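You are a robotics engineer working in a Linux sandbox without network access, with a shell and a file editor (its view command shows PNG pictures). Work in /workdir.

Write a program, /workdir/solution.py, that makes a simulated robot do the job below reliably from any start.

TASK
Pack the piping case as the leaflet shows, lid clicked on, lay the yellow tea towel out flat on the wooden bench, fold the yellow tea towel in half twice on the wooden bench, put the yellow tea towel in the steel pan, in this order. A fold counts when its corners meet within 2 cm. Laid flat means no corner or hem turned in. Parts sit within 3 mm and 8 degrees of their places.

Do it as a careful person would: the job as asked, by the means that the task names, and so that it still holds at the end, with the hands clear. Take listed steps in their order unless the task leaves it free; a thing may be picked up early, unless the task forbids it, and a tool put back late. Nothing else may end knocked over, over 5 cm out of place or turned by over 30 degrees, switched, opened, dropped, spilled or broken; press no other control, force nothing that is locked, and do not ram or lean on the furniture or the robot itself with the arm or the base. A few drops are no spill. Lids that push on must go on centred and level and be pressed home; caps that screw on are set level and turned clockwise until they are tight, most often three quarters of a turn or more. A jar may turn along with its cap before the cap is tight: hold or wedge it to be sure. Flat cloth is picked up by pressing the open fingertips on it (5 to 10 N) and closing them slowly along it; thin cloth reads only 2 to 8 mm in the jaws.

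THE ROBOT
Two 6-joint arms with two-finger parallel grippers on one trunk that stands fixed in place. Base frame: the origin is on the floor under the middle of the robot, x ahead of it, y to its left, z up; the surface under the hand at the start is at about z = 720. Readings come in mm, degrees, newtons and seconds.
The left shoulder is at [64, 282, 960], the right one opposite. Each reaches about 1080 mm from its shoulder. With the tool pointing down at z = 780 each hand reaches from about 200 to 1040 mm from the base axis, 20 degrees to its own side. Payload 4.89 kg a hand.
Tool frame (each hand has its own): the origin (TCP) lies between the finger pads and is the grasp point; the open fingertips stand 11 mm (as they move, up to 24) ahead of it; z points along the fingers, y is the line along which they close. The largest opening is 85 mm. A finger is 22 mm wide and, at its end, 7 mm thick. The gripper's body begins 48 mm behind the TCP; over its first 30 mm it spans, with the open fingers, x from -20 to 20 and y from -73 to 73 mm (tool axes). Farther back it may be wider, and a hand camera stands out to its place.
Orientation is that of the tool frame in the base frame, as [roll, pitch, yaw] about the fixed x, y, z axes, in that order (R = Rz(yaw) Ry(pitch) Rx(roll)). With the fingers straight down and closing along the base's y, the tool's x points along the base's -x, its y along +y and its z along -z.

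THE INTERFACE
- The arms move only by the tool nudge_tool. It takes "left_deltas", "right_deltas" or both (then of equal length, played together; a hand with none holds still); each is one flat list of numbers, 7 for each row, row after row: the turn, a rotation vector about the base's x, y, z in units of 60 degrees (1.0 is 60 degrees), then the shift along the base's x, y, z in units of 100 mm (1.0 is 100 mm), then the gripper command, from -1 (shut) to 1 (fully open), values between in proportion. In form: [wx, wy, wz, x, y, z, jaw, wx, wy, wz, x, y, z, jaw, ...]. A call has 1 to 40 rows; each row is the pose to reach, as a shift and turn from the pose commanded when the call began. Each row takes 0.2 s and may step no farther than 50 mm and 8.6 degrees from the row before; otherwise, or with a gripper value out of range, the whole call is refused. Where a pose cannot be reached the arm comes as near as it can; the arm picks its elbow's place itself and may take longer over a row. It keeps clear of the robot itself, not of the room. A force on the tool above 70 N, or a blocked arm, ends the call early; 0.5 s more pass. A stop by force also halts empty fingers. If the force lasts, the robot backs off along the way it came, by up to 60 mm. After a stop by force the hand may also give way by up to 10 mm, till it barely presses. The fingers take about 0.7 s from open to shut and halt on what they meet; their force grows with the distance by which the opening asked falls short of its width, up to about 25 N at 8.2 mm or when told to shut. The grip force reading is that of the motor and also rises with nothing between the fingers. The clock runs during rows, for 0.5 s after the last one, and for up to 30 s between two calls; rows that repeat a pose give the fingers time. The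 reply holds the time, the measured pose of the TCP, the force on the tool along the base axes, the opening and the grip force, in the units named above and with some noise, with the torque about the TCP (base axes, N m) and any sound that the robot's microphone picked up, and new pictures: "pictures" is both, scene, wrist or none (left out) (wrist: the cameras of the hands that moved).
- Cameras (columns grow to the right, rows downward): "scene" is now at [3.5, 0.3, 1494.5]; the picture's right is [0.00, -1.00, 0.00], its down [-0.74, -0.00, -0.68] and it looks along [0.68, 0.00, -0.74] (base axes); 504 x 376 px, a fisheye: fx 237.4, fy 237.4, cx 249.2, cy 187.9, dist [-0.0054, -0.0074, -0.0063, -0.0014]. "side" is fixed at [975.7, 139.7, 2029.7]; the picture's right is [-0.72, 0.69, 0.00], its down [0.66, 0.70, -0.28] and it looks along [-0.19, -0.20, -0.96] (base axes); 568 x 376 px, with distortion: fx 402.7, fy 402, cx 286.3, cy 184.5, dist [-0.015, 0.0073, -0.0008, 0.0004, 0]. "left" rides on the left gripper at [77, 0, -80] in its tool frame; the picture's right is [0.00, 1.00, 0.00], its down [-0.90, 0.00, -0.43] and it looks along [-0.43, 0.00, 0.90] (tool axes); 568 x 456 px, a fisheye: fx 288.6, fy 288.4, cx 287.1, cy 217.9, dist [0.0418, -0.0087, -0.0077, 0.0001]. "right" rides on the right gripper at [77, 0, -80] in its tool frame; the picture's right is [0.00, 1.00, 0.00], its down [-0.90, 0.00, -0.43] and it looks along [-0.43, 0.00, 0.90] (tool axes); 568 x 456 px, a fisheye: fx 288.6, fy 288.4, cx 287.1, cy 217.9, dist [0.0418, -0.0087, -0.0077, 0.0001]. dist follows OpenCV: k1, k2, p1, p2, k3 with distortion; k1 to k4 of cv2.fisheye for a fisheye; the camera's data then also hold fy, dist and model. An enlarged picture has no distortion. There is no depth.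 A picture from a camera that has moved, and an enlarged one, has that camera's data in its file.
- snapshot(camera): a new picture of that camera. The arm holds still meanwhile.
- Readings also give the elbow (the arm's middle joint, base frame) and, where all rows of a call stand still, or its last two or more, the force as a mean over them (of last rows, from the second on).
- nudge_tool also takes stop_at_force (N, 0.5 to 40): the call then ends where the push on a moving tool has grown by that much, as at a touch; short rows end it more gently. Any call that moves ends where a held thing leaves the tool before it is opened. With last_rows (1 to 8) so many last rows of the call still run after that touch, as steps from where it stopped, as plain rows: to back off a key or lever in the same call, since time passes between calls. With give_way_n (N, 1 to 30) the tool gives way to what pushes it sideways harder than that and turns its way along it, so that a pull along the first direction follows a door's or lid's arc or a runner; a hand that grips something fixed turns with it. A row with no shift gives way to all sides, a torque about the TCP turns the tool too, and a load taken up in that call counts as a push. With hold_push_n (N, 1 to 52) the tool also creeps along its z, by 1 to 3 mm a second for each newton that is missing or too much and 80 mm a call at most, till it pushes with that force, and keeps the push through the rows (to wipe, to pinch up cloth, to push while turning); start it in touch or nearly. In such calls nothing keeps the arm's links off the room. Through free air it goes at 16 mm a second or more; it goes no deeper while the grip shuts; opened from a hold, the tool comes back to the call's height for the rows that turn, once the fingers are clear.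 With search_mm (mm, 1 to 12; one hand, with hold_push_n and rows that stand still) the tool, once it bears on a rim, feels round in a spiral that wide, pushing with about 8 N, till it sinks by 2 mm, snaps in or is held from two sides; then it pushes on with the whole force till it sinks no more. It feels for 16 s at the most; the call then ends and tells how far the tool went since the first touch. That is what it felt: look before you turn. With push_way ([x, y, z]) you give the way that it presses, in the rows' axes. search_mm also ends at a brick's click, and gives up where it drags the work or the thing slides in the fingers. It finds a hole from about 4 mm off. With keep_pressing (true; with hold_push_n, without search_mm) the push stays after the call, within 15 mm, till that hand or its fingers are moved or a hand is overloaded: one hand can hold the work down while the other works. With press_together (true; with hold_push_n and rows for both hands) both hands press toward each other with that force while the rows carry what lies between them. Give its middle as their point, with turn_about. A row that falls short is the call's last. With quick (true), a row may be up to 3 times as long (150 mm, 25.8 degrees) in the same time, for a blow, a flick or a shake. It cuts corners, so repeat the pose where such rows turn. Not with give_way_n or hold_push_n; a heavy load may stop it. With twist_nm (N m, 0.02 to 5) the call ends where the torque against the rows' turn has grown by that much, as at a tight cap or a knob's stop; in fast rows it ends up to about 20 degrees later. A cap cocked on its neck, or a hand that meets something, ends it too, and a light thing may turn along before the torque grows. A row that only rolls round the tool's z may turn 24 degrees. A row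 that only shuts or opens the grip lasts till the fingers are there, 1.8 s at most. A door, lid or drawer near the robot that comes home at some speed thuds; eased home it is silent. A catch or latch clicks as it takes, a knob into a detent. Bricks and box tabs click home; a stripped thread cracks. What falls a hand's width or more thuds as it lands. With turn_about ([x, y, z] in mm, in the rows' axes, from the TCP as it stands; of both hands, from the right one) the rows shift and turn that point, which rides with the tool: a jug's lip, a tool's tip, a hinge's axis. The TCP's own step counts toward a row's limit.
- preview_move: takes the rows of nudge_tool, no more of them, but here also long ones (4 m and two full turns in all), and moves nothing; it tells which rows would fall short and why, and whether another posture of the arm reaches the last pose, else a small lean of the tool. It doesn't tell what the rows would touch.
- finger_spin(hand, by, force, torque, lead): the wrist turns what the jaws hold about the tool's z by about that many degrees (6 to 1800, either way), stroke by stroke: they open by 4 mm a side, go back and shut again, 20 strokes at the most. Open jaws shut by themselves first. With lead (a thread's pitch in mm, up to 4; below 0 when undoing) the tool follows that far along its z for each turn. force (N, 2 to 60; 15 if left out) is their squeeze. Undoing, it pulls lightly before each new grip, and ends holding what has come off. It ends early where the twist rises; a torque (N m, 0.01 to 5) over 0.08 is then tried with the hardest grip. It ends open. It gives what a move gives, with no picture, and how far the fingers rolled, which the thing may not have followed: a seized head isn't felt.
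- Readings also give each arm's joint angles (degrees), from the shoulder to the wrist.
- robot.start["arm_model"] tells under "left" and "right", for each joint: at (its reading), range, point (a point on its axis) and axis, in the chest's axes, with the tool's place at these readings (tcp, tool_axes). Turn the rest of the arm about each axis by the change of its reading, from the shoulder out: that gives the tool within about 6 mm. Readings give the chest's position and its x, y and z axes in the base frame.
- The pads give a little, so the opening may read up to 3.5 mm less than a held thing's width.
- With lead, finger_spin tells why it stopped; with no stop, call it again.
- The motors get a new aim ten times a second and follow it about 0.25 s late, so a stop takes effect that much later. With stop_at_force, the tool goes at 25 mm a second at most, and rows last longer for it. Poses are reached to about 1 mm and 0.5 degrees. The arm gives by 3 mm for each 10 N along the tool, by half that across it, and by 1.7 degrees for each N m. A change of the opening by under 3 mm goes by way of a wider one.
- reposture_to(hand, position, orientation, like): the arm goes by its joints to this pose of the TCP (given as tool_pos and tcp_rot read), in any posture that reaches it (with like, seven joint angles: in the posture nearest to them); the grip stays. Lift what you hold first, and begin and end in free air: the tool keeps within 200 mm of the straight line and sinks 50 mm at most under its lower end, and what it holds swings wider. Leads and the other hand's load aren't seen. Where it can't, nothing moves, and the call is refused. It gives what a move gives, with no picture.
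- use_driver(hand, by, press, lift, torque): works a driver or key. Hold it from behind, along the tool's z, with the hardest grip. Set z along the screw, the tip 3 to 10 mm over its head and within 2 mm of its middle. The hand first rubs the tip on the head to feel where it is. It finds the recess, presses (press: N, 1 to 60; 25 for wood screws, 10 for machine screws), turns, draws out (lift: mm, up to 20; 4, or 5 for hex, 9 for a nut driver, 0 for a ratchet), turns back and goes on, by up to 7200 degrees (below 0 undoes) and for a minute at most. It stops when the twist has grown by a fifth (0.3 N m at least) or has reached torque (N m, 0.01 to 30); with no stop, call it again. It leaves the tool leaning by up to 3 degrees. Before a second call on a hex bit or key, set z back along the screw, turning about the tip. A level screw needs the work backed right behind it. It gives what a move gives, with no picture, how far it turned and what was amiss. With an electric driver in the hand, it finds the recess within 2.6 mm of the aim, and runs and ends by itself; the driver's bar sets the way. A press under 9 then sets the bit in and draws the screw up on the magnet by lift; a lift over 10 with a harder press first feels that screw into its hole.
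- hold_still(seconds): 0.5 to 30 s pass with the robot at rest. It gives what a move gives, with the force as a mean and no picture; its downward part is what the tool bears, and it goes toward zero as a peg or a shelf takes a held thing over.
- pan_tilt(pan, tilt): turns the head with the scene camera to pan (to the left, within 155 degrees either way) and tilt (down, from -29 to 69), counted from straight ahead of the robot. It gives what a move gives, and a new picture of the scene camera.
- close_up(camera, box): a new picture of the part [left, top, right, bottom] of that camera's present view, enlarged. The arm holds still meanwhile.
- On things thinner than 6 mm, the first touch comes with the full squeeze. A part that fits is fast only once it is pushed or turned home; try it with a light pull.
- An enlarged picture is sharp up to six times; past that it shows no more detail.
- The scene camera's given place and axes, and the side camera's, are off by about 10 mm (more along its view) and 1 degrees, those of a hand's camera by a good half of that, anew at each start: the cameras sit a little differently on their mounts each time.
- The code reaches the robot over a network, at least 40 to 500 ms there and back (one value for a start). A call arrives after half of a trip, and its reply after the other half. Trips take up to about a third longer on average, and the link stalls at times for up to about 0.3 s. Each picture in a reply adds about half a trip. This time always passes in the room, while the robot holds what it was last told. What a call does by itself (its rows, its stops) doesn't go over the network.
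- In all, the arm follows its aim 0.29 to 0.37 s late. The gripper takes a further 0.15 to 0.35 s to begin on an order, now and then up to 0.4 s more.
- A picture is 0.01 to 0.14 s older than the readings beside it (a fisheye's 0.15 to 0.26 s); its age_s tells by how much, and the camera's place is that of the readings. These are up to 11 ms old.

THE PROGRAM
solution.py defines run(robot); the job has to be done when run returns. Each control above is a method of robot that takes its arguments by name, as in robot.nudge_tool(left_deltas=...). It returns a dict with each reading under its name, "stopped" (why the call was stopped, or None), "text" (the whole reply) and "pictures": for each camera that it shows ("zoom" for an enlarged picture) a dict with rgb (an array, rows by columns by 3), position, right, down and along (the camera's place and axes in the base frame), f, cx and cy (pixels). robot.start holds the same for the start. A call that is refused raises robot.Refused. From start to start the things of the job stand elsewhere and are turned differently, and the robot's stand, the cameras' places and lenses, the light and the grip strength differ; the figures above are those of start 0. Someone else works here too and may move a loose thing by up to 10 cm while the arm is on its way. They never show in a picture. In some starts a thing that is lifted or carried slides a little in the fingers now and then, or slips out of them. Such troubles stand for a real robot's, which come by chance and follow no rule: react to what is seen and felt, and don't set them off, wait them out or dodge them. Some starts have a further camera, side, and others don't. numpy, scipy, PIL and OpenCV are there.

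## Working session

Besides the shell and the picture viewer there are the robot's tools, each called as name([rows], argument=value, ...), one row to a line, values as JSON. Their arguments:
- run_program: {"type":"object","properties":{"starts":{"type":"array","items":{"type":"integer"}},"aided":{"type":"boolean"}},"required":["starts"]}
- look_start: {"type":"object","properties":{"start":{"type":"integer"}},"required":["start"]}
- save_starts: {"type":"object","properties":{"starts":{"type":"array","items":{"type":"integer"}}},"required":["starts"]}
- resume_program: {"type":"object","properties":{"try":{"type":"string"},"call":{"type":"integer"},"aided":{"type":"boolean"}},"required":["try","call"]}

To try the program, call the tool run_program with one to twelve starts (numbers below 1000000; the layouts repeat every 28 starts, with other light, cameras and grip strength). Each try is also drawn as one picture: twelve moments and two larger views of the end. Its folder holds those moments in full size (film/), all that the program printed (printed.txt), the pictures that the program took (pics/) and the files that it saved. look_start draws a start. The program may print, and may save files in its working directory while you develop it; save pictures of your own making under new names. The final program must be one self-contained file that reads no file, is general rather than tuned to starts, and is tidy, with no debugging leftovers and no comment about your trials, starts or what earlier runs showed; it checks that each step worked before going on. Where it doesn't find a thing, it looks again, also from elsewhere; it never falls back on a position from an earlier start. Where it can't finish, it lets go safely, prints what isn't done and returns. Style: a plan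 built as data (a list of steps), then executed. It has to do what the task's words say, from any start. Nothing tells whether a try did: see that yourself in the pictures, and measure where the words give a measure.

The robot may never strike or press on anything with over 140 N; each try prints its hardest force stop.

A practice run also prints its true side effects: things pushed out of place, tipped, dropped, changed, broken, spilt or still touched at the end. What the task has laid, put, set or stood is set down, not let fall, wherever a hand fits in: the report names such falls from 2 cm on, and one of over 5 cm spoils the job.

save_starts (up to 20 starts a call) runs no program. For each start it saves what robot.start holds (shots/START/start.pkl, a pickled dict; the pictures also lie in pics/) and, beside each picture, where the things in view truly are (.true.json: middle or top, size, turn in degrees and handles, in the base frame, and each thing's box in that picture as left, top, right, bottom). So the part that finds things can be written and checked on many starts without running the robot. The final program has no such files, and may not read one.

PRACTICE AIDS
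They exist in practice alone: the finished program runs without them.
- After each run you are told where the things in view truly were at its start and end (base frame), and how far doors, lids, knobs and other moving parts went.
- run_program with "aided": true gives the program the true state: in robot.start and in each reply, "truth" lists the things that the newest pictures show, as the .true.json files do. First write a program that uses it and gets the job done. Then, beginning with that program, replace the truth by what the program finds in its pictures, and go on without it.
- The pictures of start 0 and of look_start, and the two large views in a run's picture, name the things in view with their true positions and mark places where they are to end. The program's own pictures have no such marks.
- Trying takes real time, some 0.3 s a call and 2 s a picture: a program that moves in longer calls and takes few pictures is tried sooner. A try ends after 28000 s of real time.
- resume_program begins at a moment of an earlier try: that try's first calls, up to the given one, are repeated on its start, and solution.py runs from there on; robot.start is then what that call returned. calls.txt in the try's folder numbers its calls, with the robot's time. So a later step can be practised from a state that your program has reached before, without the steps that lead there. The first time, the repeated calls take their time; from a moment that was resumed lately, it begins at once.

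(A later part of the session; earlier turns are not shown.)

```bash
cd /workdir && cat src/d_rig.py src/e_cam.py
```

```text
# ---------------------------------------------------------------- moving the robot

class Dropped(Failed):
    """What a hand held has left it."""


class Blocked(Failed):
    """A move is not possible, or did not get to its end."""


@dataclass
class Outcome:
    touched: bool
    sounds: str


class Rig:
    """The robot's controls, with a record of where its arms are and what they have to keep clear of."""

    ARM_GAP = 14.0

    def __init__(self, robot):
        self.robot = robot
        self.reading = robot.start
        self.arms = {hand: Arm(hand, robot.start) for hand in HANDS}
        self.opening = {hand: self.width(hand) if self.width(hand) > 8 else 0.0 for hand in HANDS}
        self.mounts = {camera: np.zeros(6) for camera in HANDS + ("scene",)}
        self.floor = 720.0
        chest = np.array(robot.start["chest position"])
        self.things = {"trunk": Box(Pose(chest + [-40, 0, 0], np.eye(3)), np.array([200.0, 200.0, 1300.0]))}

    # ---- readings

    def pose(self, hand):
        axes = Rotation.from_euler("xyz", self.reading[hand + "_tcp_rot"], degrees=True).as_matrix()
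        return Pose(np.array(self.reading[hand + "_tool_pos"], float), axes)

    def fingertips(self, hand):
        return self.pose(hand).advanced(finger_reach(self.width(hand))).p

    def width(self, hand):
        return float(self.reading[hand + "_gripper_width"])

    def spread(self, hand):
        """How far apart the fingers are, or are about to be."""
        return max(self.opening[hand], self.width(hand))

    def force(self, hand):
        return np.array(self.reading.get(hand + "_mean force", self.reading[hand + "_ft_force"]), float)

    def look(self, camera, masked=True):
        """A new picture, with the robot's own parts marked as hidden."""
        return self.view_of(camera, self.robot.snapshot(camera=camera)["pictures"][camera], masked)

    def close_up(self, camera, box, masked=True):
        reply = self.robot.close_up(camera=camera, box=[int(round(v)) for v in box])
        return self.view_of(camera, reply["pictures"]["zoom"], masked)

    def view_of(self, camera, picture, masked=True):
        view = View(camera, picture, self.mounts[camera])
        for hand in HANDS:
            centres, radii = body_spheres(self.arms[hand], [self.pose(hand)], self.width(hand))
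            view.hide(centres[0], radii)
        if masked and camera in HANDS:
            view.hide_gripper(self.pose(camera), self.width(camera), 1.5 if self.mounts[camera].any() else 8.0)
        return view

    # ---- what is in the way

    def clearance(self, hand, poses, opening=None, load=(), ignore=()):
        """For each pose, the least gap between the arm and the room."""
        opening = self.spread(hand) if opening is None else opening
        centres, radii = body_spheres(self.arms[hand], poses, opening, load)
        gaps = centres[..., 2] - self.floor
        if "bench" in ignore:
            gaps = np.where(radii > 7, gaps, np.inf)
        for name, box in self.things.items():
            if name not in ignore:
                gaps = np.minimum(gaps, box.distance(centres))
        return (gaps - radii).min(1)

    def arm_gap(self, tracks):
        """For each row of the hands' tracks, the gap between the arms; a hand without a track stands still."""
        return gap_between(*(body_spheres(self.arms[hand], tracks.get(hand, [self.pose(hand)]), self.spread(hand))
                             for hand in HANDS))

    def can_follow(self, hand, poses, margin, with_other=True, **how):
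        if not self.arms[hand].follows(poses) or self.clearance(hand, poses, **how).min() < margin:
            return False
        return not with_other or self.arm_gap({hand: poses}).min() > self.ARM_GAP

    # ---- moves

    def play(self, rows, **options):
        """Sends rows of (pose, opening) for one hand or both, in as many calls as it takes."""
        origin = {hand: self.pose(hand) for hand in rows}
        count, sounds = len(next(iter(rows.values()))), ""
        for first in range(0, count, 40):
            deltas = {}
            for hand, track in rows.items():
                numbers = []
                for pose, opening in track[first:first + 40]:
                    numbers += [*turn_between(origin[hand].r, pose.r) / 60, *(pose.p - origin[hand].p) / 100,
                                np.clip(2 * opening / FULL_OPENING - 1, -1, 1)]
                    self.opening[hand] = opening
                deltas[hand + "_deltas"] = [float(v) for v in numbers]
                origin[hand] = pose
            reply = self.reading = self.robot.nudge_tool(pictures="none", **deltas, **options)
            sounds += " ".join(text for text in reply["text"].splitlines() if "click" in text)
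            stopped = reply["stopped"] or ""
            if "as much as was asked" in stopped:
                return Outcome(True, sounds)
            if "held thing" in stopped:
                raise Dropped(stopped)
            if stopped or "out of reach" in reply["text"]:
                raise Blocked(stopped or "a pose was out of reach")
        return Outcome(False, sounds)

    def move(self, tracks, speed=45.0, opening=None, settle=0, **options):
        """Follows waypoints, as many for each hand, at up to `speed` mm a row, easing in and out."""
        tracks = {hand: [self.pose(hand)] + list(track) for hand, track in tracks.items()}
        legs = np.max([[max(dist(a.p, b.p) / speed, np.linalg.norm(turn_between(a.r, b.r)) / 7.5, 1e-6)
                        for a, b in zip(track, track[1:])] for track in tracks.values()], 0)
        marks = np.concatenate([[0], np.cumsum(legs)])
        easing = [0.4, 0.75] if speed > 12 and marks[-1] > 1.5 else []
        steps = easing + [1.0] * max(math.ceil(marks[-1] - 2 * sum(easing)), 0 if easing else 1) + easing[::-1]
        places = np.interp(np.cumsum(steps) / sum(steps) * marks[-1], marks, np.arange(len(marks)))
        rows = {}
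        for hand, track in tracks.items():
            jaw = self.opening[hand] if opening is None else opening
            legs = np.minimum(places.astype(int), len(track) - 2)
            rows[hand] = [(track[k].toward(track[k + 1], s - k), jaw) for k, s in zip(legs, places)]
            rows[hand] += rows[hand][-1:] * settle
        return self.play(rows, **options)

    def shift(self, hand, by, **how):
        return self.move({hand: [self.pose(hand).shifted(by)]}, **how)

    def jaws(self, hands, opening, over=1, wait=0, **options):
        """Opens or shuts the fingers evenly over some rows, in place."""
        return self.play({hand: [(self.pose(hand), self.opening[hand] + (opening - self.opening[hand]) * min(k / over, 1))
                                 for k in range(1, over + wait + 1)] for hand in hands}, **options)

    def route(self, hand, goal, start=None, margin=12.0, with_other=True, **how):
        """A clear way to goal, as low as will do; None if there is none."""
        arm, start = self.arms[hand], start or self.pose(hand)
        ends = self.clearance(hand, [start, goal], **how)
        if not arm.fits([goal])[0] or ends[1] < 0:
            return None
        for level in self.floor + np.array([0, 90, 130, 180, 250, 330, 420]):
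            up, down = self._raised(arm, start, level), self._raised(arm, goal, level)
            if up is None or down is None:
                continue
            rise, across, fall = [start] + line(start, up), arm.swing(up, down), line(down, goal)
            path = rise + across + fall
            needed = np.minimum(margin, [min(ends[k] + 0.15 * dist(q.p, end.p) - 1 for k, end in enumerate((start, goal)))
                                         for q in path])
            if self.can_follow(hand, path, -np.inf, with_other, **how) and \
                    (self.clearance(hand, path, **how) >= needed).all():
                return path[1:]
        return None

    @staticmethod
    def _raised(arm, pose, level):
        """The pose lifted to a level, and drawn in or out as far as the arm needs to reach it."""
        if pose.p[2] >= level:
            return pose
        inward = unit((arm.base - pose.p) * [1, 1, 0])
        options = [Pose(at_height(pose.p + inward * by, level), pose.r) for by in (0, 20, 45, 80, 130, 200, -40, -90)]
        fits = arm.fits(options)
        return options[int(np.argmax(fits))] if fits.any() else None

    def travel(self, hand, goal, speed=45.0, opening=None, settle=0, **how):
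        """Goes to goal by a clear way; the other arm, if it holds nothing, withdraws first."""
        if self.is_empty(other(hand)):
            self.park(other(hand))
        path = self.route(hand, goal, opening=max(self.spread(hand), opening or 0), **how)
        if path is None:
            raise Blocked(f"the {hand} hand has no clear way")
        self.move({hand: path}, speed, opening, settle)

    def travel_to_any(self, options, opening=None, margin=15.0, **how):
        """Goes to the first of these (hand, pose) that can be reached, and tells which hand went; else None."""
        usable = np.zeros(len(options), bool)
        for hand in HANDS:
            own = [k for k, option in enumerate(options) if option[0] == hand]
            if own:
                poses = [options[k][1] for k in own]
                usable[own] = self.arms[hand].fits(poses) & (self.clearance(hand, poses, opening, **how) > margin)
        for k in np.flatnonzero(usable)[:8]:
            try:
                self.travel(*options[k], opening=opening, settle=1, **how)
                return options[k][0]
            except Blocked:
                continue
        return None

    def look_at(self, target, distance, hands=HANDS, yaw=None, slant=0.0, aim=14.0):
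        """A picture of the target from as near to this view as a hand can get; None if no hand can."""
        ranked = []
        for hand in hands:
            away = np.asarray(target) - self.arms[hand].base
            for tilt in slant + np.arange(0, 60 - slant, 8.0):
                for swing in (0, 25, -25, 50, -50, 80, -80, 115, -115, 180):
                    for farther in (1.0, 1.2, 1.5, 2.0):
                        pose = camera_pose(target, distance * farther, (bearing(away) if yaw is None else yaw) + swing, tilt, aim)
                        cost = tilt + 0.25 * abs(swing) + 30 * farther + np.linalg.norm(away) / 25
                        ranked.append((cost, hand, pose))
        hand = self.travel_to_any([option[1:] for option in sorted(ranked, key=lambda option: option[0])], FULL_OPENING)
        return hand and self.look(hand)

    def is_empty(self, hand):
        return self.opening[hand] > 5

    def resting_pose(self, hand):
        arm = self.arms[hand]
        return Pose(arm.base + np.array([330, 170, 170]) * arm.mirror, pointing_down(20 * arm.mirror[1]))

    def is_parked(self, hand):
        return dist(self.pose(hand).p, self.resting_pose(hand).p) < 10

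    def park(self, hand):
        if not self.is_parked(hand):
            path = self.route(hand, self.resting_pose(hand))
            if path is None:
                raise Blocked(f"the {hand} hand has no clear way back")
            self.move({hand: path})
# ---------------------------------------------------------------- pictures

@dataclass
class Sheet:
    """A level grid of pixels: columns along the frame's x, rows along its y."""

    frame: Pose
    size: tuple
    scale: float

    @staticmethod
    def around(centre, size, scale, yaw=0.0):
        return Sheet(Pose(np.array(centre, float), turn(UP, yaw)), size, scale)

    @property
    def shape(self):
        return int(self.size[1] / self.scale), int(self.size[0] / self.scale)

    def to_base(self, pixels):
        flat = (np.asarray(pixels, float) - (np.array(self.shape[::-1]) - 1) / 2) * self.scale
        return self.frame.p + flat @ self.frame.r[:, :2].T

    def to_pixels(self, points):
        flat = (np.asarray(points, float)[..., :2] - self.frame.p[:2]) @ self.frame.r[:2, :2]
        return flat / self.scale + (np.array(self.shape[::-1]) - 1) / 2

    def points(self):
        return self.to_base(np.dstack(np.meshgrid(np.arange(self.shape[1]), np.arange(self.shape[0]))))


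class View:
    """A picture and its camera. `mount` is the camera's measured offset from where it is said to be."""

    def __init__(self, camera, picture, mount):
        self.camera = camera
        self.rgb = np.ascontiguousarray(picture["rgb"])
        axes = np.column_stack([picture["right"], picture["down"], picture["along"]])
        self.given = Pose(np.array(picture["position"], float), Rotation.from_matrix(axes).as_matrix())
        self.focal = np.array([picture["f"], picture.get("fy", picture["f"])], float)
        self.centre = np.array([picture["cx"], picture["cy"]], float)
        self.fisheye = np.array(picture["dist"], float) if picture.get("model") == "fisheye" else None
        self.remount(mount)
        self.hidden = np.zeros(self.rgb.shape[:2], np.uint8)
        if self.fisheye is not None:
            rows, columns = np.indices(self.hidden.shape)
            self.hidden[np.hypot(columns - self.centre[0], rows - self.centre[1]) > 1.04 * self.focal[0]] = 1
        self.hue, self.saturation, value = cv2.split(cv2.cvtColor(self.rgb.astype(np.float32) / 255, cv2.COLOR_RGB2HSV))
        timber = (abs(self.hue - 31) < 9) & (abs(self.saturation - 0.48) < 0.2) & (value > 0.4)
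        self.brightness = value / (np.median(value[timber]) if timber.mean() > 0.03 else 0.78)

    def remount(self, mount):
        self.pose = self.given.carrying(Pose(mount[:3], rotation(mount[3:])))

    def _bent(self, angle):
        return angle * np.polyval([*self.fisheye[::-1], 1.0], angle ** 2)

    def project(self, points):
        local = self.pose.to_local(points)
        if self.fisheye is None:
            return local[..., :2] / np.maximum(local[..., 2:], 1e-3) * self.focal + self.centre
        aside = np.maximum(np.linalg.norm(local[..., :2], axis=-1, keepdims=True), 1e-9)
        angle = np.arctan2(aside, local[..., 2:])
        return local[..., :2] / aside * np.where(angle < 1.3, self._bent(angle), 2 * angle) * self.focal + self.centre

    def rays(self, pixels):
        flat = (np.asarray(pixels, float) - self.centre) / self.focal
        if self.fisheye is None:
            local = np.concatenate([flat, np.ones_like(flat[..., :1])], -1)
        else:
            aside = np.maximum(np.linalg.norm(flat, axis=-1, keepdims=True), 1e-9)
            angles = np.linspace(0, 1.3, 400)
            angle = np.interp(aside, self._bent(angles), angles)
            local = np.concatenate([flat / aside * np.sin(angle), np.cos(angle)], -1)
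        return (local / np.linalg.norm(local, axis=-1, keepdims=True)) @ self.pose.r.T

    def on_level(self, pixels, z):
        rays = self.rays(pixels)
        return self.pose.p + rays * (z - self.pose.p[2]) / np.minimum(rays[..., 2:], -1e-3)

    def cast(self, points, z):
        """Where the camera sees these points against the level z."""
        away = np.asarray(points, float) - self.pose.p
        return self.pose.p + away * (z - self.pose.p[2]) / np.minimum(away[..., 2:], -1e-3)

    def sample(self, image, pixels, nearest=False, outside=0):
        """The image's values at any array of pixel places."""
        pixels = np.asarray(pixels, np.float32)
        grid = pixels if pixels.ndim == 3 else pixels.reshape(-1, 1, 2)
        values = cv2.remap(image, grid, None, cv2.INTER_NEAREST if nearest else cv2.INTER_LINEAR,
                           borderMode=cv2.BORDER_CONSTANT, borderValue=outside)
        return values.reshape(pixels.shape[:-1] + image.shape[2:])

    def sees(self, points):
        return self.sample(self.hidden, self.project(points), nearest=True, outside=1) == 0

    def flatten(self, sheet, image=None):
        """The picture as it would lie on the sheet, and where on the sheet it sees anything."""
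        pixels = self.project(sheet.points())
        seen = self.sample(self.hidden, pixels, nearest=True, outside=1) == 0
        return self.sample(self.rgb if image is None else image, pixels), seen

    def box_around(self, points):
        """The square of pixels that holds these points, moved into the picture."""
        pixels = self.project(points)
        low, high, limit = pixels.min(0), pixels.max(0), np.array(self.rgb.shape[1::-1]) - 1
        side = min(max((high - low).max(), limit[0] / 6), limit.min())
        corner = np.clip((low + high - side) / 2, 0, limit - side)
        return [*corner, *(corner + side)]

    def hide(self, centres, radii):
        """Marks what lies behind these spheres as hidden."""
        ring = np.stack([np.cos(np.arange(12) * np.pi / 6), np.sin(np.arange(12) * np.pi / 6)], 1)
        for centre, radius in zip(centres, radii):
            away = centre - self.pose.p
            if np.linalg.norm(away) > max(1.5 * radius, 135) and unit(away) @ self.pose.r[:, 2] > 0.3:
                across = unit(np.cross(away, self.pose.r[:, 0]))
                self._hide_hull(centre + ring @ np.array([across, unit(np.cross(away, across))]) * (1.15 * radius + 4))

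    def without(self, solids):
        """The same view with these convex solids, given by their corners, marked as hidden too."""
        view = copy.copy(self)
        view.hidden = self.hidden.copy()
        for corners in solids:
            corners = corners[corners[:, 2] < self.pose.p[2] - 10]
            if len(corners) > 2:
                rim = Rim(self, corners, 8.0)
                cv2.fillPoly(view.hidden, [np.clip(self.project(rim.points), -3000, 3000).astype(np.int32)], 1)
        return view

    def hide_gripper(self, tool, opening, slack):
        """Marks what lies behind the camera's own gripper as hidden."""
        end, half = finger_reach(opening), opening / 2
        for side in (-1, 1):
            stations = [(12 + slack, half - slack, half + 8 + slack, end + slack),
                        (12 + slack, half - slack, half + 17 + slack, end - 36),
                        (20 + slack, 0.6 * half - slack, 38 + 0.9 * half, end - 62), (23, 0, 64 + 0.4 * half, -75)]
            for pair in zip(stations, stations[1:]):
                self._hide_hull(tool.to_base([(x * s, y * side, z) for x, inner, outer, z in pair
                                              for s in (-1, 1) for y in (inner, outer)]))
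        self._hide_hull(tool.to_base([(x, y, z) for x in (-22, 22) for y in (-34, 34) for z in (-48, -75)]))

    def _hide_hull(self, points):
        pixels = np.clip(self.project(points), -3000, 3000).astype(np.int32)
        cv2.fillConvexPoly(self.hidden, cv2.convexHull(pixels), 1)


def camera_pose(target, distance, yaw, slant=0.0, aim=14.0):
    """The tool pose from which its camera sees `target` that far away, `slant` degrees off straight down
    toward `yaw`, and `aim` degrees above the picture's middle, well clear of the fingers."""
    axes = pointing_down(yaw, slant + aim - 25.5)
    sight = heading(yaw) * math.sin(math.radians(slant)) - UP * math.cos(math.radians(slant))
    return Pose(np.asarray(target, float) - sight * distance - axes @ [77.0, 0.0, -80.0], axes)
```

```bash
cd /workdir && cat src/f_fit.py src/h_case.py
```

```text
# ---------------------------------------------------------------- finding shapes in pictures

def wood(view):
    return ramp(abs(view.hue - 31), 14, 10) * ramp(abs(view.saturation - 0.52), 0.34, 0.26) * ramp(view.brightness, 0.3, 0.45)


def pale(view):
    return ramp(view.saturation, 0.26, 0.18) * ramp(view.brightness, 0.5, 0.65)


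def dark_grey(view):
    return ramp(view.saturation, 0.36, 0.26) * ramp(view.brightness, 0.75, 0.6)


def colourless(view):
    return ramp(view.saturation, 0.28, 0.18)


def merged(views, sheet, measure):
    """A measure of the pictures on the sheet, as their mean by how steeply each looks; and where any of them sees."""
    points, total, weights = sheet.points(), 0.0, 1e-9
    for view in views:
        values, seen = view.flatten(sheet, measure(view).astype(np.float32))
        away = view.pose.p - points
        weight = seen * away[..., 2] ** 2 / np.sum(away ** 2, -1) ** 2 * 1e5
        total, weights = total + values * weight, weights + weight
    return (total / weights).astype(np.float32), weights > 1e-6


def patch(length, width, at=(0.0, 0.0)):
    return lambda x, y: (abs(x - at[0]) <= length / 2) & (abs(y - at[1]) <= width / 2)


def border(length, width, thickness):
    return lambda x, y: patch(length + 2 * thickness, width + 2 * thickness)(x, y) & ~patch(length, width)(x, y)


def match_stencil(views, area, measure, layers, radius, yaws, allowed=None):
    """Where on the area a shape fits best, as (x, y, yaw) and a score that is 1 for a perfect fit.

    Each layer holds a height, the part of the shape in which the measure is high, and the part in which it is low.
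    """
    maps = []
    for z, _, _ in layers:
        values, seen = merged(views, Sheet(Pose(at_height(area.frame.p, z), area.frame.r), area.size, area.scale), measure)
        maps.append(((values - 0.5) * seen).astype(np.float32))
    steps = np.arange(-int(radius / area.scale), int(radius / area.scale) + 1) * area.scale
    offsets = np.dstack(np.meshgrid(steps, steps)) @ area.frame.r[:2, :2].T
    possible = True if allowed is None else allowed(area.points())
    best = (-np.inf, None)
    for yaw in yaws:
        x, y = np.moveaxis(offsets @ turn(UP, yaw)[:2, :2], -1, 0)
        score = 0.0
        for image, (_, high, low) in zip(maps, layers):
            high, low = high(x, y), low(x, y)
            kernel = (high / high.sum() - low / low.sum()).astype(np.float32)
            score = score + cv2.filter2D(image, -1, kernel, borderType=cv2.BORDER_CONSTANT) / len(layers)
        row, column = np.unravel_index(np.argmax(np.where(possible, score, -1)), area.shape)
        if score[row, column] > best[0]:
            best = (float(score[row, column]), np.array([*area.to_base([column, row])[:2], yaw]))
    return best[1], best[0]


class Rim:
    """Evenly spaced points on the outline that a convex solid has in a view, cast on the solid's middle level."""

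    def __init__(self, view, corners, spacing):
        self.view, self.z = view, float(corners[:, 2].mean())
        self.height = view.pose.p[2] - self.z
        cast = view.cast(corners, self.z)
        hull = cv2.convexHull(cast[:, :2].astype(np.float32), returnPoints=False)[:, 0]
        sides = cast[np.roll(hull, -1)] - cast[hull]
        lengths = np.maximum(np.linalg.norm(sides, axis=1), 1e-9)
        marks = np.concatenate([[0], np.cumsum(lengths)])
        count = int(np.clip(marks[-1] / spacing, 8, 600))
        side, self.share = np.divmod(np.interp((np.arange(count) + 0.5) / count * marks[-1], marks, range(len(marks))), 1)
        side = side.astype(int)
        self.first, self.second = hull[side], np.roll(hull, -1)[side]
        self.normals = np.cross(sides[side] / lengths[side, None], UP)
        self.points = self.placed(corners)

    def placed(self, corners):
        cast = self.view.cast(corners, self.z)
        return cast[self.first] + (cast[self.second] - cast[self.first]) * self.share[:, None]

    def find_edges(self, reach, image):
        """Looks across the outline for the sharpest step in colour, or the sharpest fall of a measure."""
        view = self.view
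        grain = dist(view.pose.p, self.points.mean(0)) / view.focal[0]
        reach, step = max(reach, 2 * grain), max(grain / 2, reach / 25)
        offsets = np.arange(-int(reach / step) - 3, int(reach / step) + 4) * step
        pixels = view.project(self.points[:, None] + self.normals[:, None] * offsets[:, None])
        change = 3.8 * ndimage.gaussian_filter1d(view.sample(image, pixels), 1.5, axis=1, order=1, mode="nearest")
        change = np.linalg.norm(change, axis=2) if image.ndim == 3 else -0.4 * change
        peak = np.argmax((change * (1 - 0.4 * (offsets / reach) ** 2))[:, 2:-2], 1) + 2
        before, at, after = (change[np.arange(len(peak)), peak + k] for k in (-1, 0, 1))
        shift = np.clip(0.5 * (after - before) / np.maximum(2 * at - before - after, 1e-6), -1, 1)
        self.pixels = view.project(self.points + self.normals * (offsets[peak] + shift * step)[:, None])
        self.seen = ~view.sample(view.hidden, pixels, nearest=True, outside=1).any(1)
        self.weights = self.seen * ramp(at, 0.03, 0.12)
        self.noise = 0.3 * grain + 0.05

    def misses(self, corners):
        apart = np.sum((self.view.on_level(self.pixels, self.z) - self.placed(corners)) * self.normals, 1)
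        return apart * self.height / (self.view.pose.p[2] - self.z)


@dataclass
class Fit:
    values: np.ndarray
    agreement: float
    coverage: float


def plain_colours(view):
    return view.rgb / 255


def fit_outline(views, solids, guess, spread, reaches, spacing, image=plain_colours, tolerance=1.0):
    """Moves a model till its outline lies on the pictures' edges.

    `solids` makes the model's convex parts from its values, which start at `guess` and are known to about `spread`.
    The result tells the share of the visible outline that has an edge within `tolerance`, and the share in view.
    """
    values, images = np.array(guess, float), [image(view).astype(np.float32) for view in views]
    for reach in reaches:
        rims = [(k, Rim(view, corners, spacing), picture)
                for k, corners in enumerate(solids(values)) for view, picture in zip(views, images)]
        for _, rim, picture in rims:
            rim.find_edges(reach, picture)

        def residuals(trial):
            parts, found = solids(trial), []
            for k, rim, _ in rims:
                miss, soft = rim.misses(parts[k]), max(reach / 4, 2 * rim.noise)
                found.append(np.sign(miss) * np.sqrt(rim.weights * np.log1p((miss / soft) ** 2)) * soft / rim.noise)
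            return np.concatenate(found + [3 * (trial - guess) / spread])

        values = least_squares(residuals, values, x_scale=spread, max_nfev=8, xtol=1e-4).x
    parts = solids(values)
    close = np.concatenate([(abs(rim.misses(parts[k])) < tolerance + rim.noise) * rim.weights for k, rim, _ in rims])
    seen = np.concatenate([rim.seen for _, rim, _ in rims])
    return Fit(values, float(close.sum() / max(seen.sum(), 1)), float(seen.mean()))
# ---------------------------------------------------------------- packing the case

class Missed(Failed):
    """A thing was not where it was expected, or not taken or set as planned."""


@dataclass
class Carry:
    """One pick and place of a tip: the tool's pose at the pick, and the spot for it unless it goes on its peg."""

    cost: float
    hand: str
    grip: Pose
    spot: np.ndarray = None
    lean: float = None
    yaws: tuple = tuple(range(0, 360, 15))


def upright_lean(held):
    """The tool's lean at which a tip, given in the tool's frame, is upright."""
    return math.degrees(math.atan2(-held.r[0, 2], -held.r[2, 2]))


def tip_spheres(held):
    return [(*held.advanced(along).p, radius) for along, radius in ((9, 14), (22, 11), (35, 8))]


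class Packer:
    GRIP_OPENING, RELEASE_OPENING, HOVER = 37.0, 32.0, 48.0
    STEEPEST_LEANS = (-72.0, 36.0)

    def __init__(self, rig, scene):
        self.rig, self.scene, self.things = rig, scene, scene.things

    # ---- planning

    def rate(self, hand, tools, opening, ignore):
        """A cost for going straight down to each of these tool poses; infinite where the arm cannot."""
        rig, arm = self.rig, self.rig.arms[hand]
        joints, fits, _ = arm.solve(*stacked(tools))
        fits &= arm.fits([tool.shifted(UP * (self.HOVER + 6)) for tool in tools])
        costs, usable = np.full(len(tools), np.inf), np.flatnonzero(fits)
        if len(usable):
            gaps = np.min([rig.clearance(hand, [tools[k].shifted(UP * lift) for k in usable], opening, ignore=ignore)
                           for lift in (0, 12, 28, self.HOVER)], 0)
            strain = 0.04 * np.abs(joints[usable, 5]) + 0.6 * np.maximum(25 - joints[usable, 2], 0)
            costs[usable] = np.where(gaps > 1.0, 4 * np.maximum(10 - gaps, 0) + strain, np.inf)
        return costs

    def grips(self, tip):
        """Tool poses that close on the straight part of a tip, with the fingertips just clear of the ground."""
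        ground, found = tip.corners()[:, 2].min(), []
        if tilt_of(tip.axis) < 30:
            ways = [(yaw, lean) for yaw in range(0, 360, 15) for lean in (0, -10, 10, -20, 20, -30, 30, -40, -50)]
        else:
            ways = [(bearing(tip.axis) + flip, lean) for flip in (0, 180) for lean in range(-72, 37, 6)]
        for yaw, lean in ways:
            axes = pointing_down(yaw, lean)
            across = abs(axes[:, 0] @ tip.axis)
            middle = tip.pose.advanced(11 + 4 * across).p
            end = middle + axes[:, 2] * (8 - 3 * across)
            end[2] = max(end[2], ground + 2.8 + 11 * abs(axes[2, 0]))
            found.append((Pose(end, axes).advanced(-finger_reach(2 * tip.radius)), abs(lean)))
        return found

    def best_grips(self, hand, colour, ignore):
        """For each way of holding the tip, named by its upright lean, the cheapest (cost, tool pose)."""
        tip, best = self.things[colour], {}
        tools, leans = zip(*self.grips(tip))
        under = ("bench", "board") if tip.corners()[:, 2].min() > self.scene.floor + 4 else ("bench",)
        for tool, lean, cost in zip(tools, leans, self.rate(hand, tools, self.GRIP_OPENING, (colour, *under, *ignore))):
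            cost += 0.5 * lean + 0.03 * np.linalg.norm(turn_between(self.rig.pose(hand).r, tool.r))
            key = round(upright_lean(tool.inverse().carrying(tip.pose)))
            if cost < best.get(key, (np.inf,))[0]:
                best[key] = (cost, tool)
        return best

    def seating(self, hand, colour, held):
        """The cheapest (cost, tool pose) that puts a held tip on its peg."""
        seat, peg = self.scene.seat(colour), PEGS[self.scene.pegs[colour]]
        axes = [pointing_down(bearing(seat.r[:, 0]) + yaw, upright_lean(held)) for yaw in range(0, 360, 10)]
        tools = [Pose(seat.p - r @ held.p, r) for r in axes]
        costs = self.rate(hand, tools, self.RELEASE_OPENING, (colour, peg, "case"))
        costs += [0.03 * np.linalg.norm(turn_between(self.rig.pose(hand).r, r)) for r in axes]
        costs[self.rig.clearance(hand, tools, self.RELEASE_OPENING, ignore=(colour, peg)) < -1.5] = np.inf
        return costs.min(), tools[int(np.argmin(costs))]

    def setting_down(self, hand, colour, held, spots, lean, yaws):
        """The cheapest (cost, tool pose, spot) that sets a held tip down on one of these spots."""
        options = []
        for yaw in yaws:
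            axes = pointing_down(yaw, lean)
            tip = piping_tip(Pose(np.zeros(3), axes).carrying(held))
            offset = at_height(tip.middle, tip.corners()[:, 2].min())
            options += [(Pose(spot - offset, axes), spot) for spot in spots]
        costs = self.rate(hand, [tool for tool, _ in options], self.GRIP_OPENING + 8, (colour, "bench"))
        costs += [dist(spot, self.things[colour].middle) / 25 if colour in self.things else 0 for _, spot in options]
        return (costs.min(), *options[int(np.argmin(costs))])

    def free_spots(self, colour, hands):
        """Clear places on the bench over which one of these hands can point straight down, nearest to the case first."""
        spots = self.scene.area(45.0).points().reshape(-1, 3) * [1, 1, 0] + UP * self.scene.floor
        free = self.scene.on_bench(70)(spots)
        for name, thing in self.things.items():
            free &= (name == colour) | (thing.plan_distance(spots) > 48)
        spots = spots[free]
        tools = [Pose(spot + UP * 26, pointing_down(0)) for spot in spots]
        easy = np.any([self.rig.arms[hand].solve(*stacked(tools))[0][:, 2] > 30 for hand in hands], 0)
        return sorted(spots[easy], key=lambda spot: dist(spot, self.scene.case.p))[:24]

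    def plan(self, colour):
        """The next carry for this tip: on to its peg, else stood up on the bench, else laid where it can be stood up."""
        tip = self.things[colour]
        upright = Pose(np.array([0, 0, finger_reach(24) + 3]), pointing_down(0))
        seaters = [hand for hand in HANDS if np.isfinite(self.seating(hand, colour, upright)[0])]
        spots = self.free_spots(colour, seaters) if seaters else []
        for ignore in ((), ("towel",)):
            grips = [(hand, lean, cost, tool, tool.inverse().carrying(tip.pose))
                     for hand in HANDS for lean, (cost, tool) in self.best_grips(hand, colour, ignore).items()]
            direct, stood, laid = [], [], []
            for hand, lean, cost, tool, held in grips:
                if -55 < lean <= self.STEEPEST_LEANS[1]:
                    direct.append(Carry(cost + self.seating(hand, colour, held)[0], hand, tool))
            if any(np.isfinite(carry.cost) for carry in direct):
                return min(direct, key=lambda carry: carry.cost)
            for hand, lean, cost, tool, held in grips if spots else []:
                steepest = float(np.clip(lean, *self.STEEPEST_LEANS))
                if abs(lean - steepest) <= 16:
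                    more, _, spot = self.setting_down(hand, colour, held, spots, steepest, range(0, 360, 30))
                    stood.append(Carry(cost + more + 2 * abs(lean - steepest), hand, tool, spot, steepest))
                elif abs(tool.r[2, 0]) < 0.8:
                    as_picked = math.degrees(math.asin(-tool.r[2, 0]))
                    nose_toward_arm = bearing(tip.middle - self.rig.arms[hand].base) + (0 if lean < 0 else 180)
                    yaws = tuple(nose_toward_arm + np.array([0, 25, -25, 50, -50]))
                    more, _, spot = self.setting_down(hand, colour, held, spots, as_picked, yaws)
                    laid.append(Carry(cost + more, hand, tool, spot, as_picked, yaws))
            for carries in (stood, laid):
                if any(np.isfinite(carry.cost) for carry in carries):
                    return min(carries, key=lambda carry: carry.cost)
        raise Blocked(f"no hand can get at the {colour} tip")

    # ---- looking

    def sight_tip(self, view, colour, search):
        """Measures a loose tip in a close picture, and tells how far it is from where it was thought to be."""
        known = self.things[colour]
        nearby = [name for name in ("lid", "leaflet", *COLOURS, *PEGS) if name != colour and name in self.things
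                  and dist(self.things[name].pose.p, view.pose.p) < dist(known.pose.p, view.pose.p)]
        tip, quality = self.scene.measure_tip(self.scene.without([view], *nearby, margin=0.5), colour, known.middle, search, known)
        if quality < 0.42:
            del self.things[colour]
            raise Missed(f"the {colour} tip is not where it was")
        self.things[colour] = tip
        return dist(tip.middle, known.middle) + 20 * dist(tip.axis, known.axis)

    def locate_tip(self, colour):
        for swing in (0, 60, -60, None):
            if colour in self.things:
                view = self.rig.look_at(self.things[colour].middle, 190.0)
                if view:
                    self.sight_tip(view, colour, 22.0)
                return
            if swing is not None:
                self.scene.look_again(swing)
        raise Missed(f"the {colour} tip is not in sight")

    def tip_in_hand(self, hand, view, held):
        """Where the tip really sits in the fingers, given where it was thought to."""
        tool = self.rig.pose(hand)

        def posed(values):
            axes = rotation([0, values[3], 0]) @ held.r
            return Pose(held.advanced(10).p + values[:3] - axes[:, 2] * 10, axes)

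        fit = fit_outline([view], lambda v: [piping_tip(tool.carrying(posed(v)), v[4]).corners()], [0, 0, 0, 0, 5.3],
                          np.array([1.5, 0.4, 1.5, 2.0, 0.7]), (5, 3, 1.5), 1.5, tolerance=0.6)
        return posed(fit.values), fit.agreement

    def check_case(self, view, hidden=()):
        """Measures the case anew in a close picture; False if it is not there any more."""
        view = self.scene.without([view.without(hidden)], *PEGS, *self.scene.packed, margin=0.8)[0]
        fit = self.scene.fit_case([view])
        if fit.agreement > 0.6 and fit.coverage > 0.12:
            self.scene.set_case(fit.values)
        return fit.agreement > 0.6

    # ---- handling

    def descend(self, hand, tool, force):
        """Goes down to a pose, slowly over the last stretch, and tells how far short of it a touch stopped the hand."""
        rig = self.rig
        rig.move({hand: [tool]}, speed=5.0, stop_at_force=force)
        return rig.pose(hand).p[2] - tool.p[2]

    def pick(self, colour, carry):
        """Takes the tip and tells where it is in the tool's frame."""
        rig, hand, grip = self.rig, carry.hand, carry.grip
        before = self.things[colour]
        rig.travel(hand, grip.shifted(UP * self.HOVER), opening=self.GRIP_OPENING, settle=1, ignore=("towel", colour))
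        if self.sight_tip(rig.look(hand), colour, 10.0) > 9:
            raise Missed(f"the {colour} tip has moved")
        tip = self.things[colour]
        grip = grip.shifted((tip.middle - before.middle) * [1, 1, 0])
        rig.move({hand: [grip.shifted(UP * 38)]})
        if self.descend(hand, grip, 5.0) > 5:
            raise Missed(f"a finger met something beside the {colour} tip")
        rig.jaws([hand], 26.0, over=2)
        rig.jaws([hand], 0.0, over=1, wait=2)
        if not 17 < rig.width(hand) < 28:
            raise Missed(f"the {colour} tip is not in the fingers")
        held = rig.pose(hand).inverse().carrying(self.things.pop(colour).pose)
        axis = unit(held.r[:, 2] * [1, 0, 1])
        foot = held.advanced(10).p * [1, 0, 1] - axis * 10
        rig.shift(hand, UP * self.HOVER, speed=20.0)
        return Pose(foot, np.column_stack([np.cross([0, 1, 0], axis), [0, 1, 0], axis]))

    def hover_with(self, hand, tool, held):
        """Carries the tip to above a tool pose, and tells where it sits in the fingers by then."""
        rig = self.rig
        rig.travel(hand, tool.shifted(UP * self.HOVER), speed=35.0, settle=1, load=tip_spheres(held))
        picture = rig.robot.snapshot(camera=hand)["pictures"][hand]
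        held, agreement = self.tip_in_hand(hand, rig.view_of(hand, picture, masked=False), held)
        if rig.width(hand) < 8:
            raise Dropped("the tip has left the fingers")
        return held, rig.view_of(hand, picture)

    def let_go(self, hand, opening):
        self.rig.jaws([hand], opening, over=1, wait=2)
        self.rig.shift(hand, UP * self.HOVER, speed=20.0, settle=1)

    def set_down(self, colour, carry, held):
        rig, hand = self.rig, carry.hand
        cost, tool, _ = self.setting_down(hand, colour, held, [carry.spot], carry.lean, carry.yaws)
        if not np.isfinite(cost):
            raise Blocked(f"there is no way to set the {colour} tip down")
        held, _ = self.hover_with(hand, tool, held)
        lowest = piping_tip(tool.carrying(held)).corners()[:, 2].min()
        tool = tool.shifted(UP * (carry.spot[2] - lowest))
        rig.move({hand: [tool.shifted(UP * 10)]}, speed=20.0)
        rig.move({hand: [tool.shifted(UP * -4)]}, speed=2.0, stop_at_force=2.5)
        tip = piping_tip(rig.pose(hand).carrying(held))
        self.things[colour] = tip if tilt_of(tip.axis) > 30 else resting_tip(tip.pose.p, 0, 0, carry.spot[2])
        rig.jaws([hand], 25.0, over=1, wait=2)
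        self.let_go(hand, self.GRIP_OPENING + 8)

    def put_on_peg(self, colour, hand, held):
        rig, scene = self.rig, self.scene
        cost, tool = self.seating(hand, colour, held)
        if not np.isfinite(cost):
            raise Blocked(f"there is no way to the {colour} peg")
        held, view = self.hover_with(hand, tool, held)
        if not self.check_case(view, [piping_tip(rig.pose(hand).carrying(held)).corners(2.0)]):
            scene.locate_case(hand)
            return self.put_on_peg(colour, hand, held)
        axes = pointing_down(bearing(np.cross(tool.r[:, 1], UP)), upright_lean(held))
        tool = Pose(scene.seat(colour).p - axes @ held.p, axes)
        rig.move({hand: [tool.shifted(UP * (self.HOVER - 4)), tool.shifted(UP * 24)]}, speed=12.0)
        log('  held',np.round(held.p,1),round(upright_lean(held),1),'seat z',round(tool.p[2],1))
        rig.move({hand: [tool.shifted(UP * 6)]}, speed=5.0, stop_at_force=8.0)
        outcome = rig.move({hand: [tool.shifted(UP * -8)]}, speed=1.5, stop_at_force=14.0)
        short = rig.pose(hand).p[2] - tool.p[2]
        log('  short',round(short,1),outcome)
        self.let_go(hand, self.RELEASE_OPENING)
        self.things[colour] = piping_tip(scene.seat(colour))
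        scene.packed.append(colour)
        rig.look(hand)

    def pack_tip(self, colour):
        for _ in range(8):
            try:
                self.locate_tip(colour)
                carry = self.plan(colour)
                log('PLAN',colour,carry.hand,round(carry.cost),np.round(carry.grip.r[:,2],2),carry.spot,carry.lean)
                held = self.pick(colour, carry)
                if carry.spot is None:
                    return self.put_on_peg(colour, carry.hand, held)
                self.set_down(colour, carry, held)
            except Missed as e:
                log('MISSED',e)
                for hand in HANDS:
                    if self.rig.pose(hand).p[2] < self.scene.floor + 60:
                        self.let_go(hand, self.GRIP_OPENING)
        raise Failed(f"the {colour} tip is not on its peg")

    # ---- the lid

    def fit_lid(self, views, top, spread, reaches):
        """The pose of the lid's top face, starting from a guess."""
        def posed(values):
            return top.carrying(Pose(values[:3], rotation(values[3:])))

        def solids(values):
            return [Box(posed(values), np.array([*LID[:2], 0.0])).outline(),
                    Box(posed(values).advanced(KNOB[2] / 2), np.array(KNOB)).corners()]

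        fit = fit_outline(views, solids, np.zeros(6), np.array(spread, float), reaches, 3.0, tolerance=0.8)
        return posed(fit.values), fit
```

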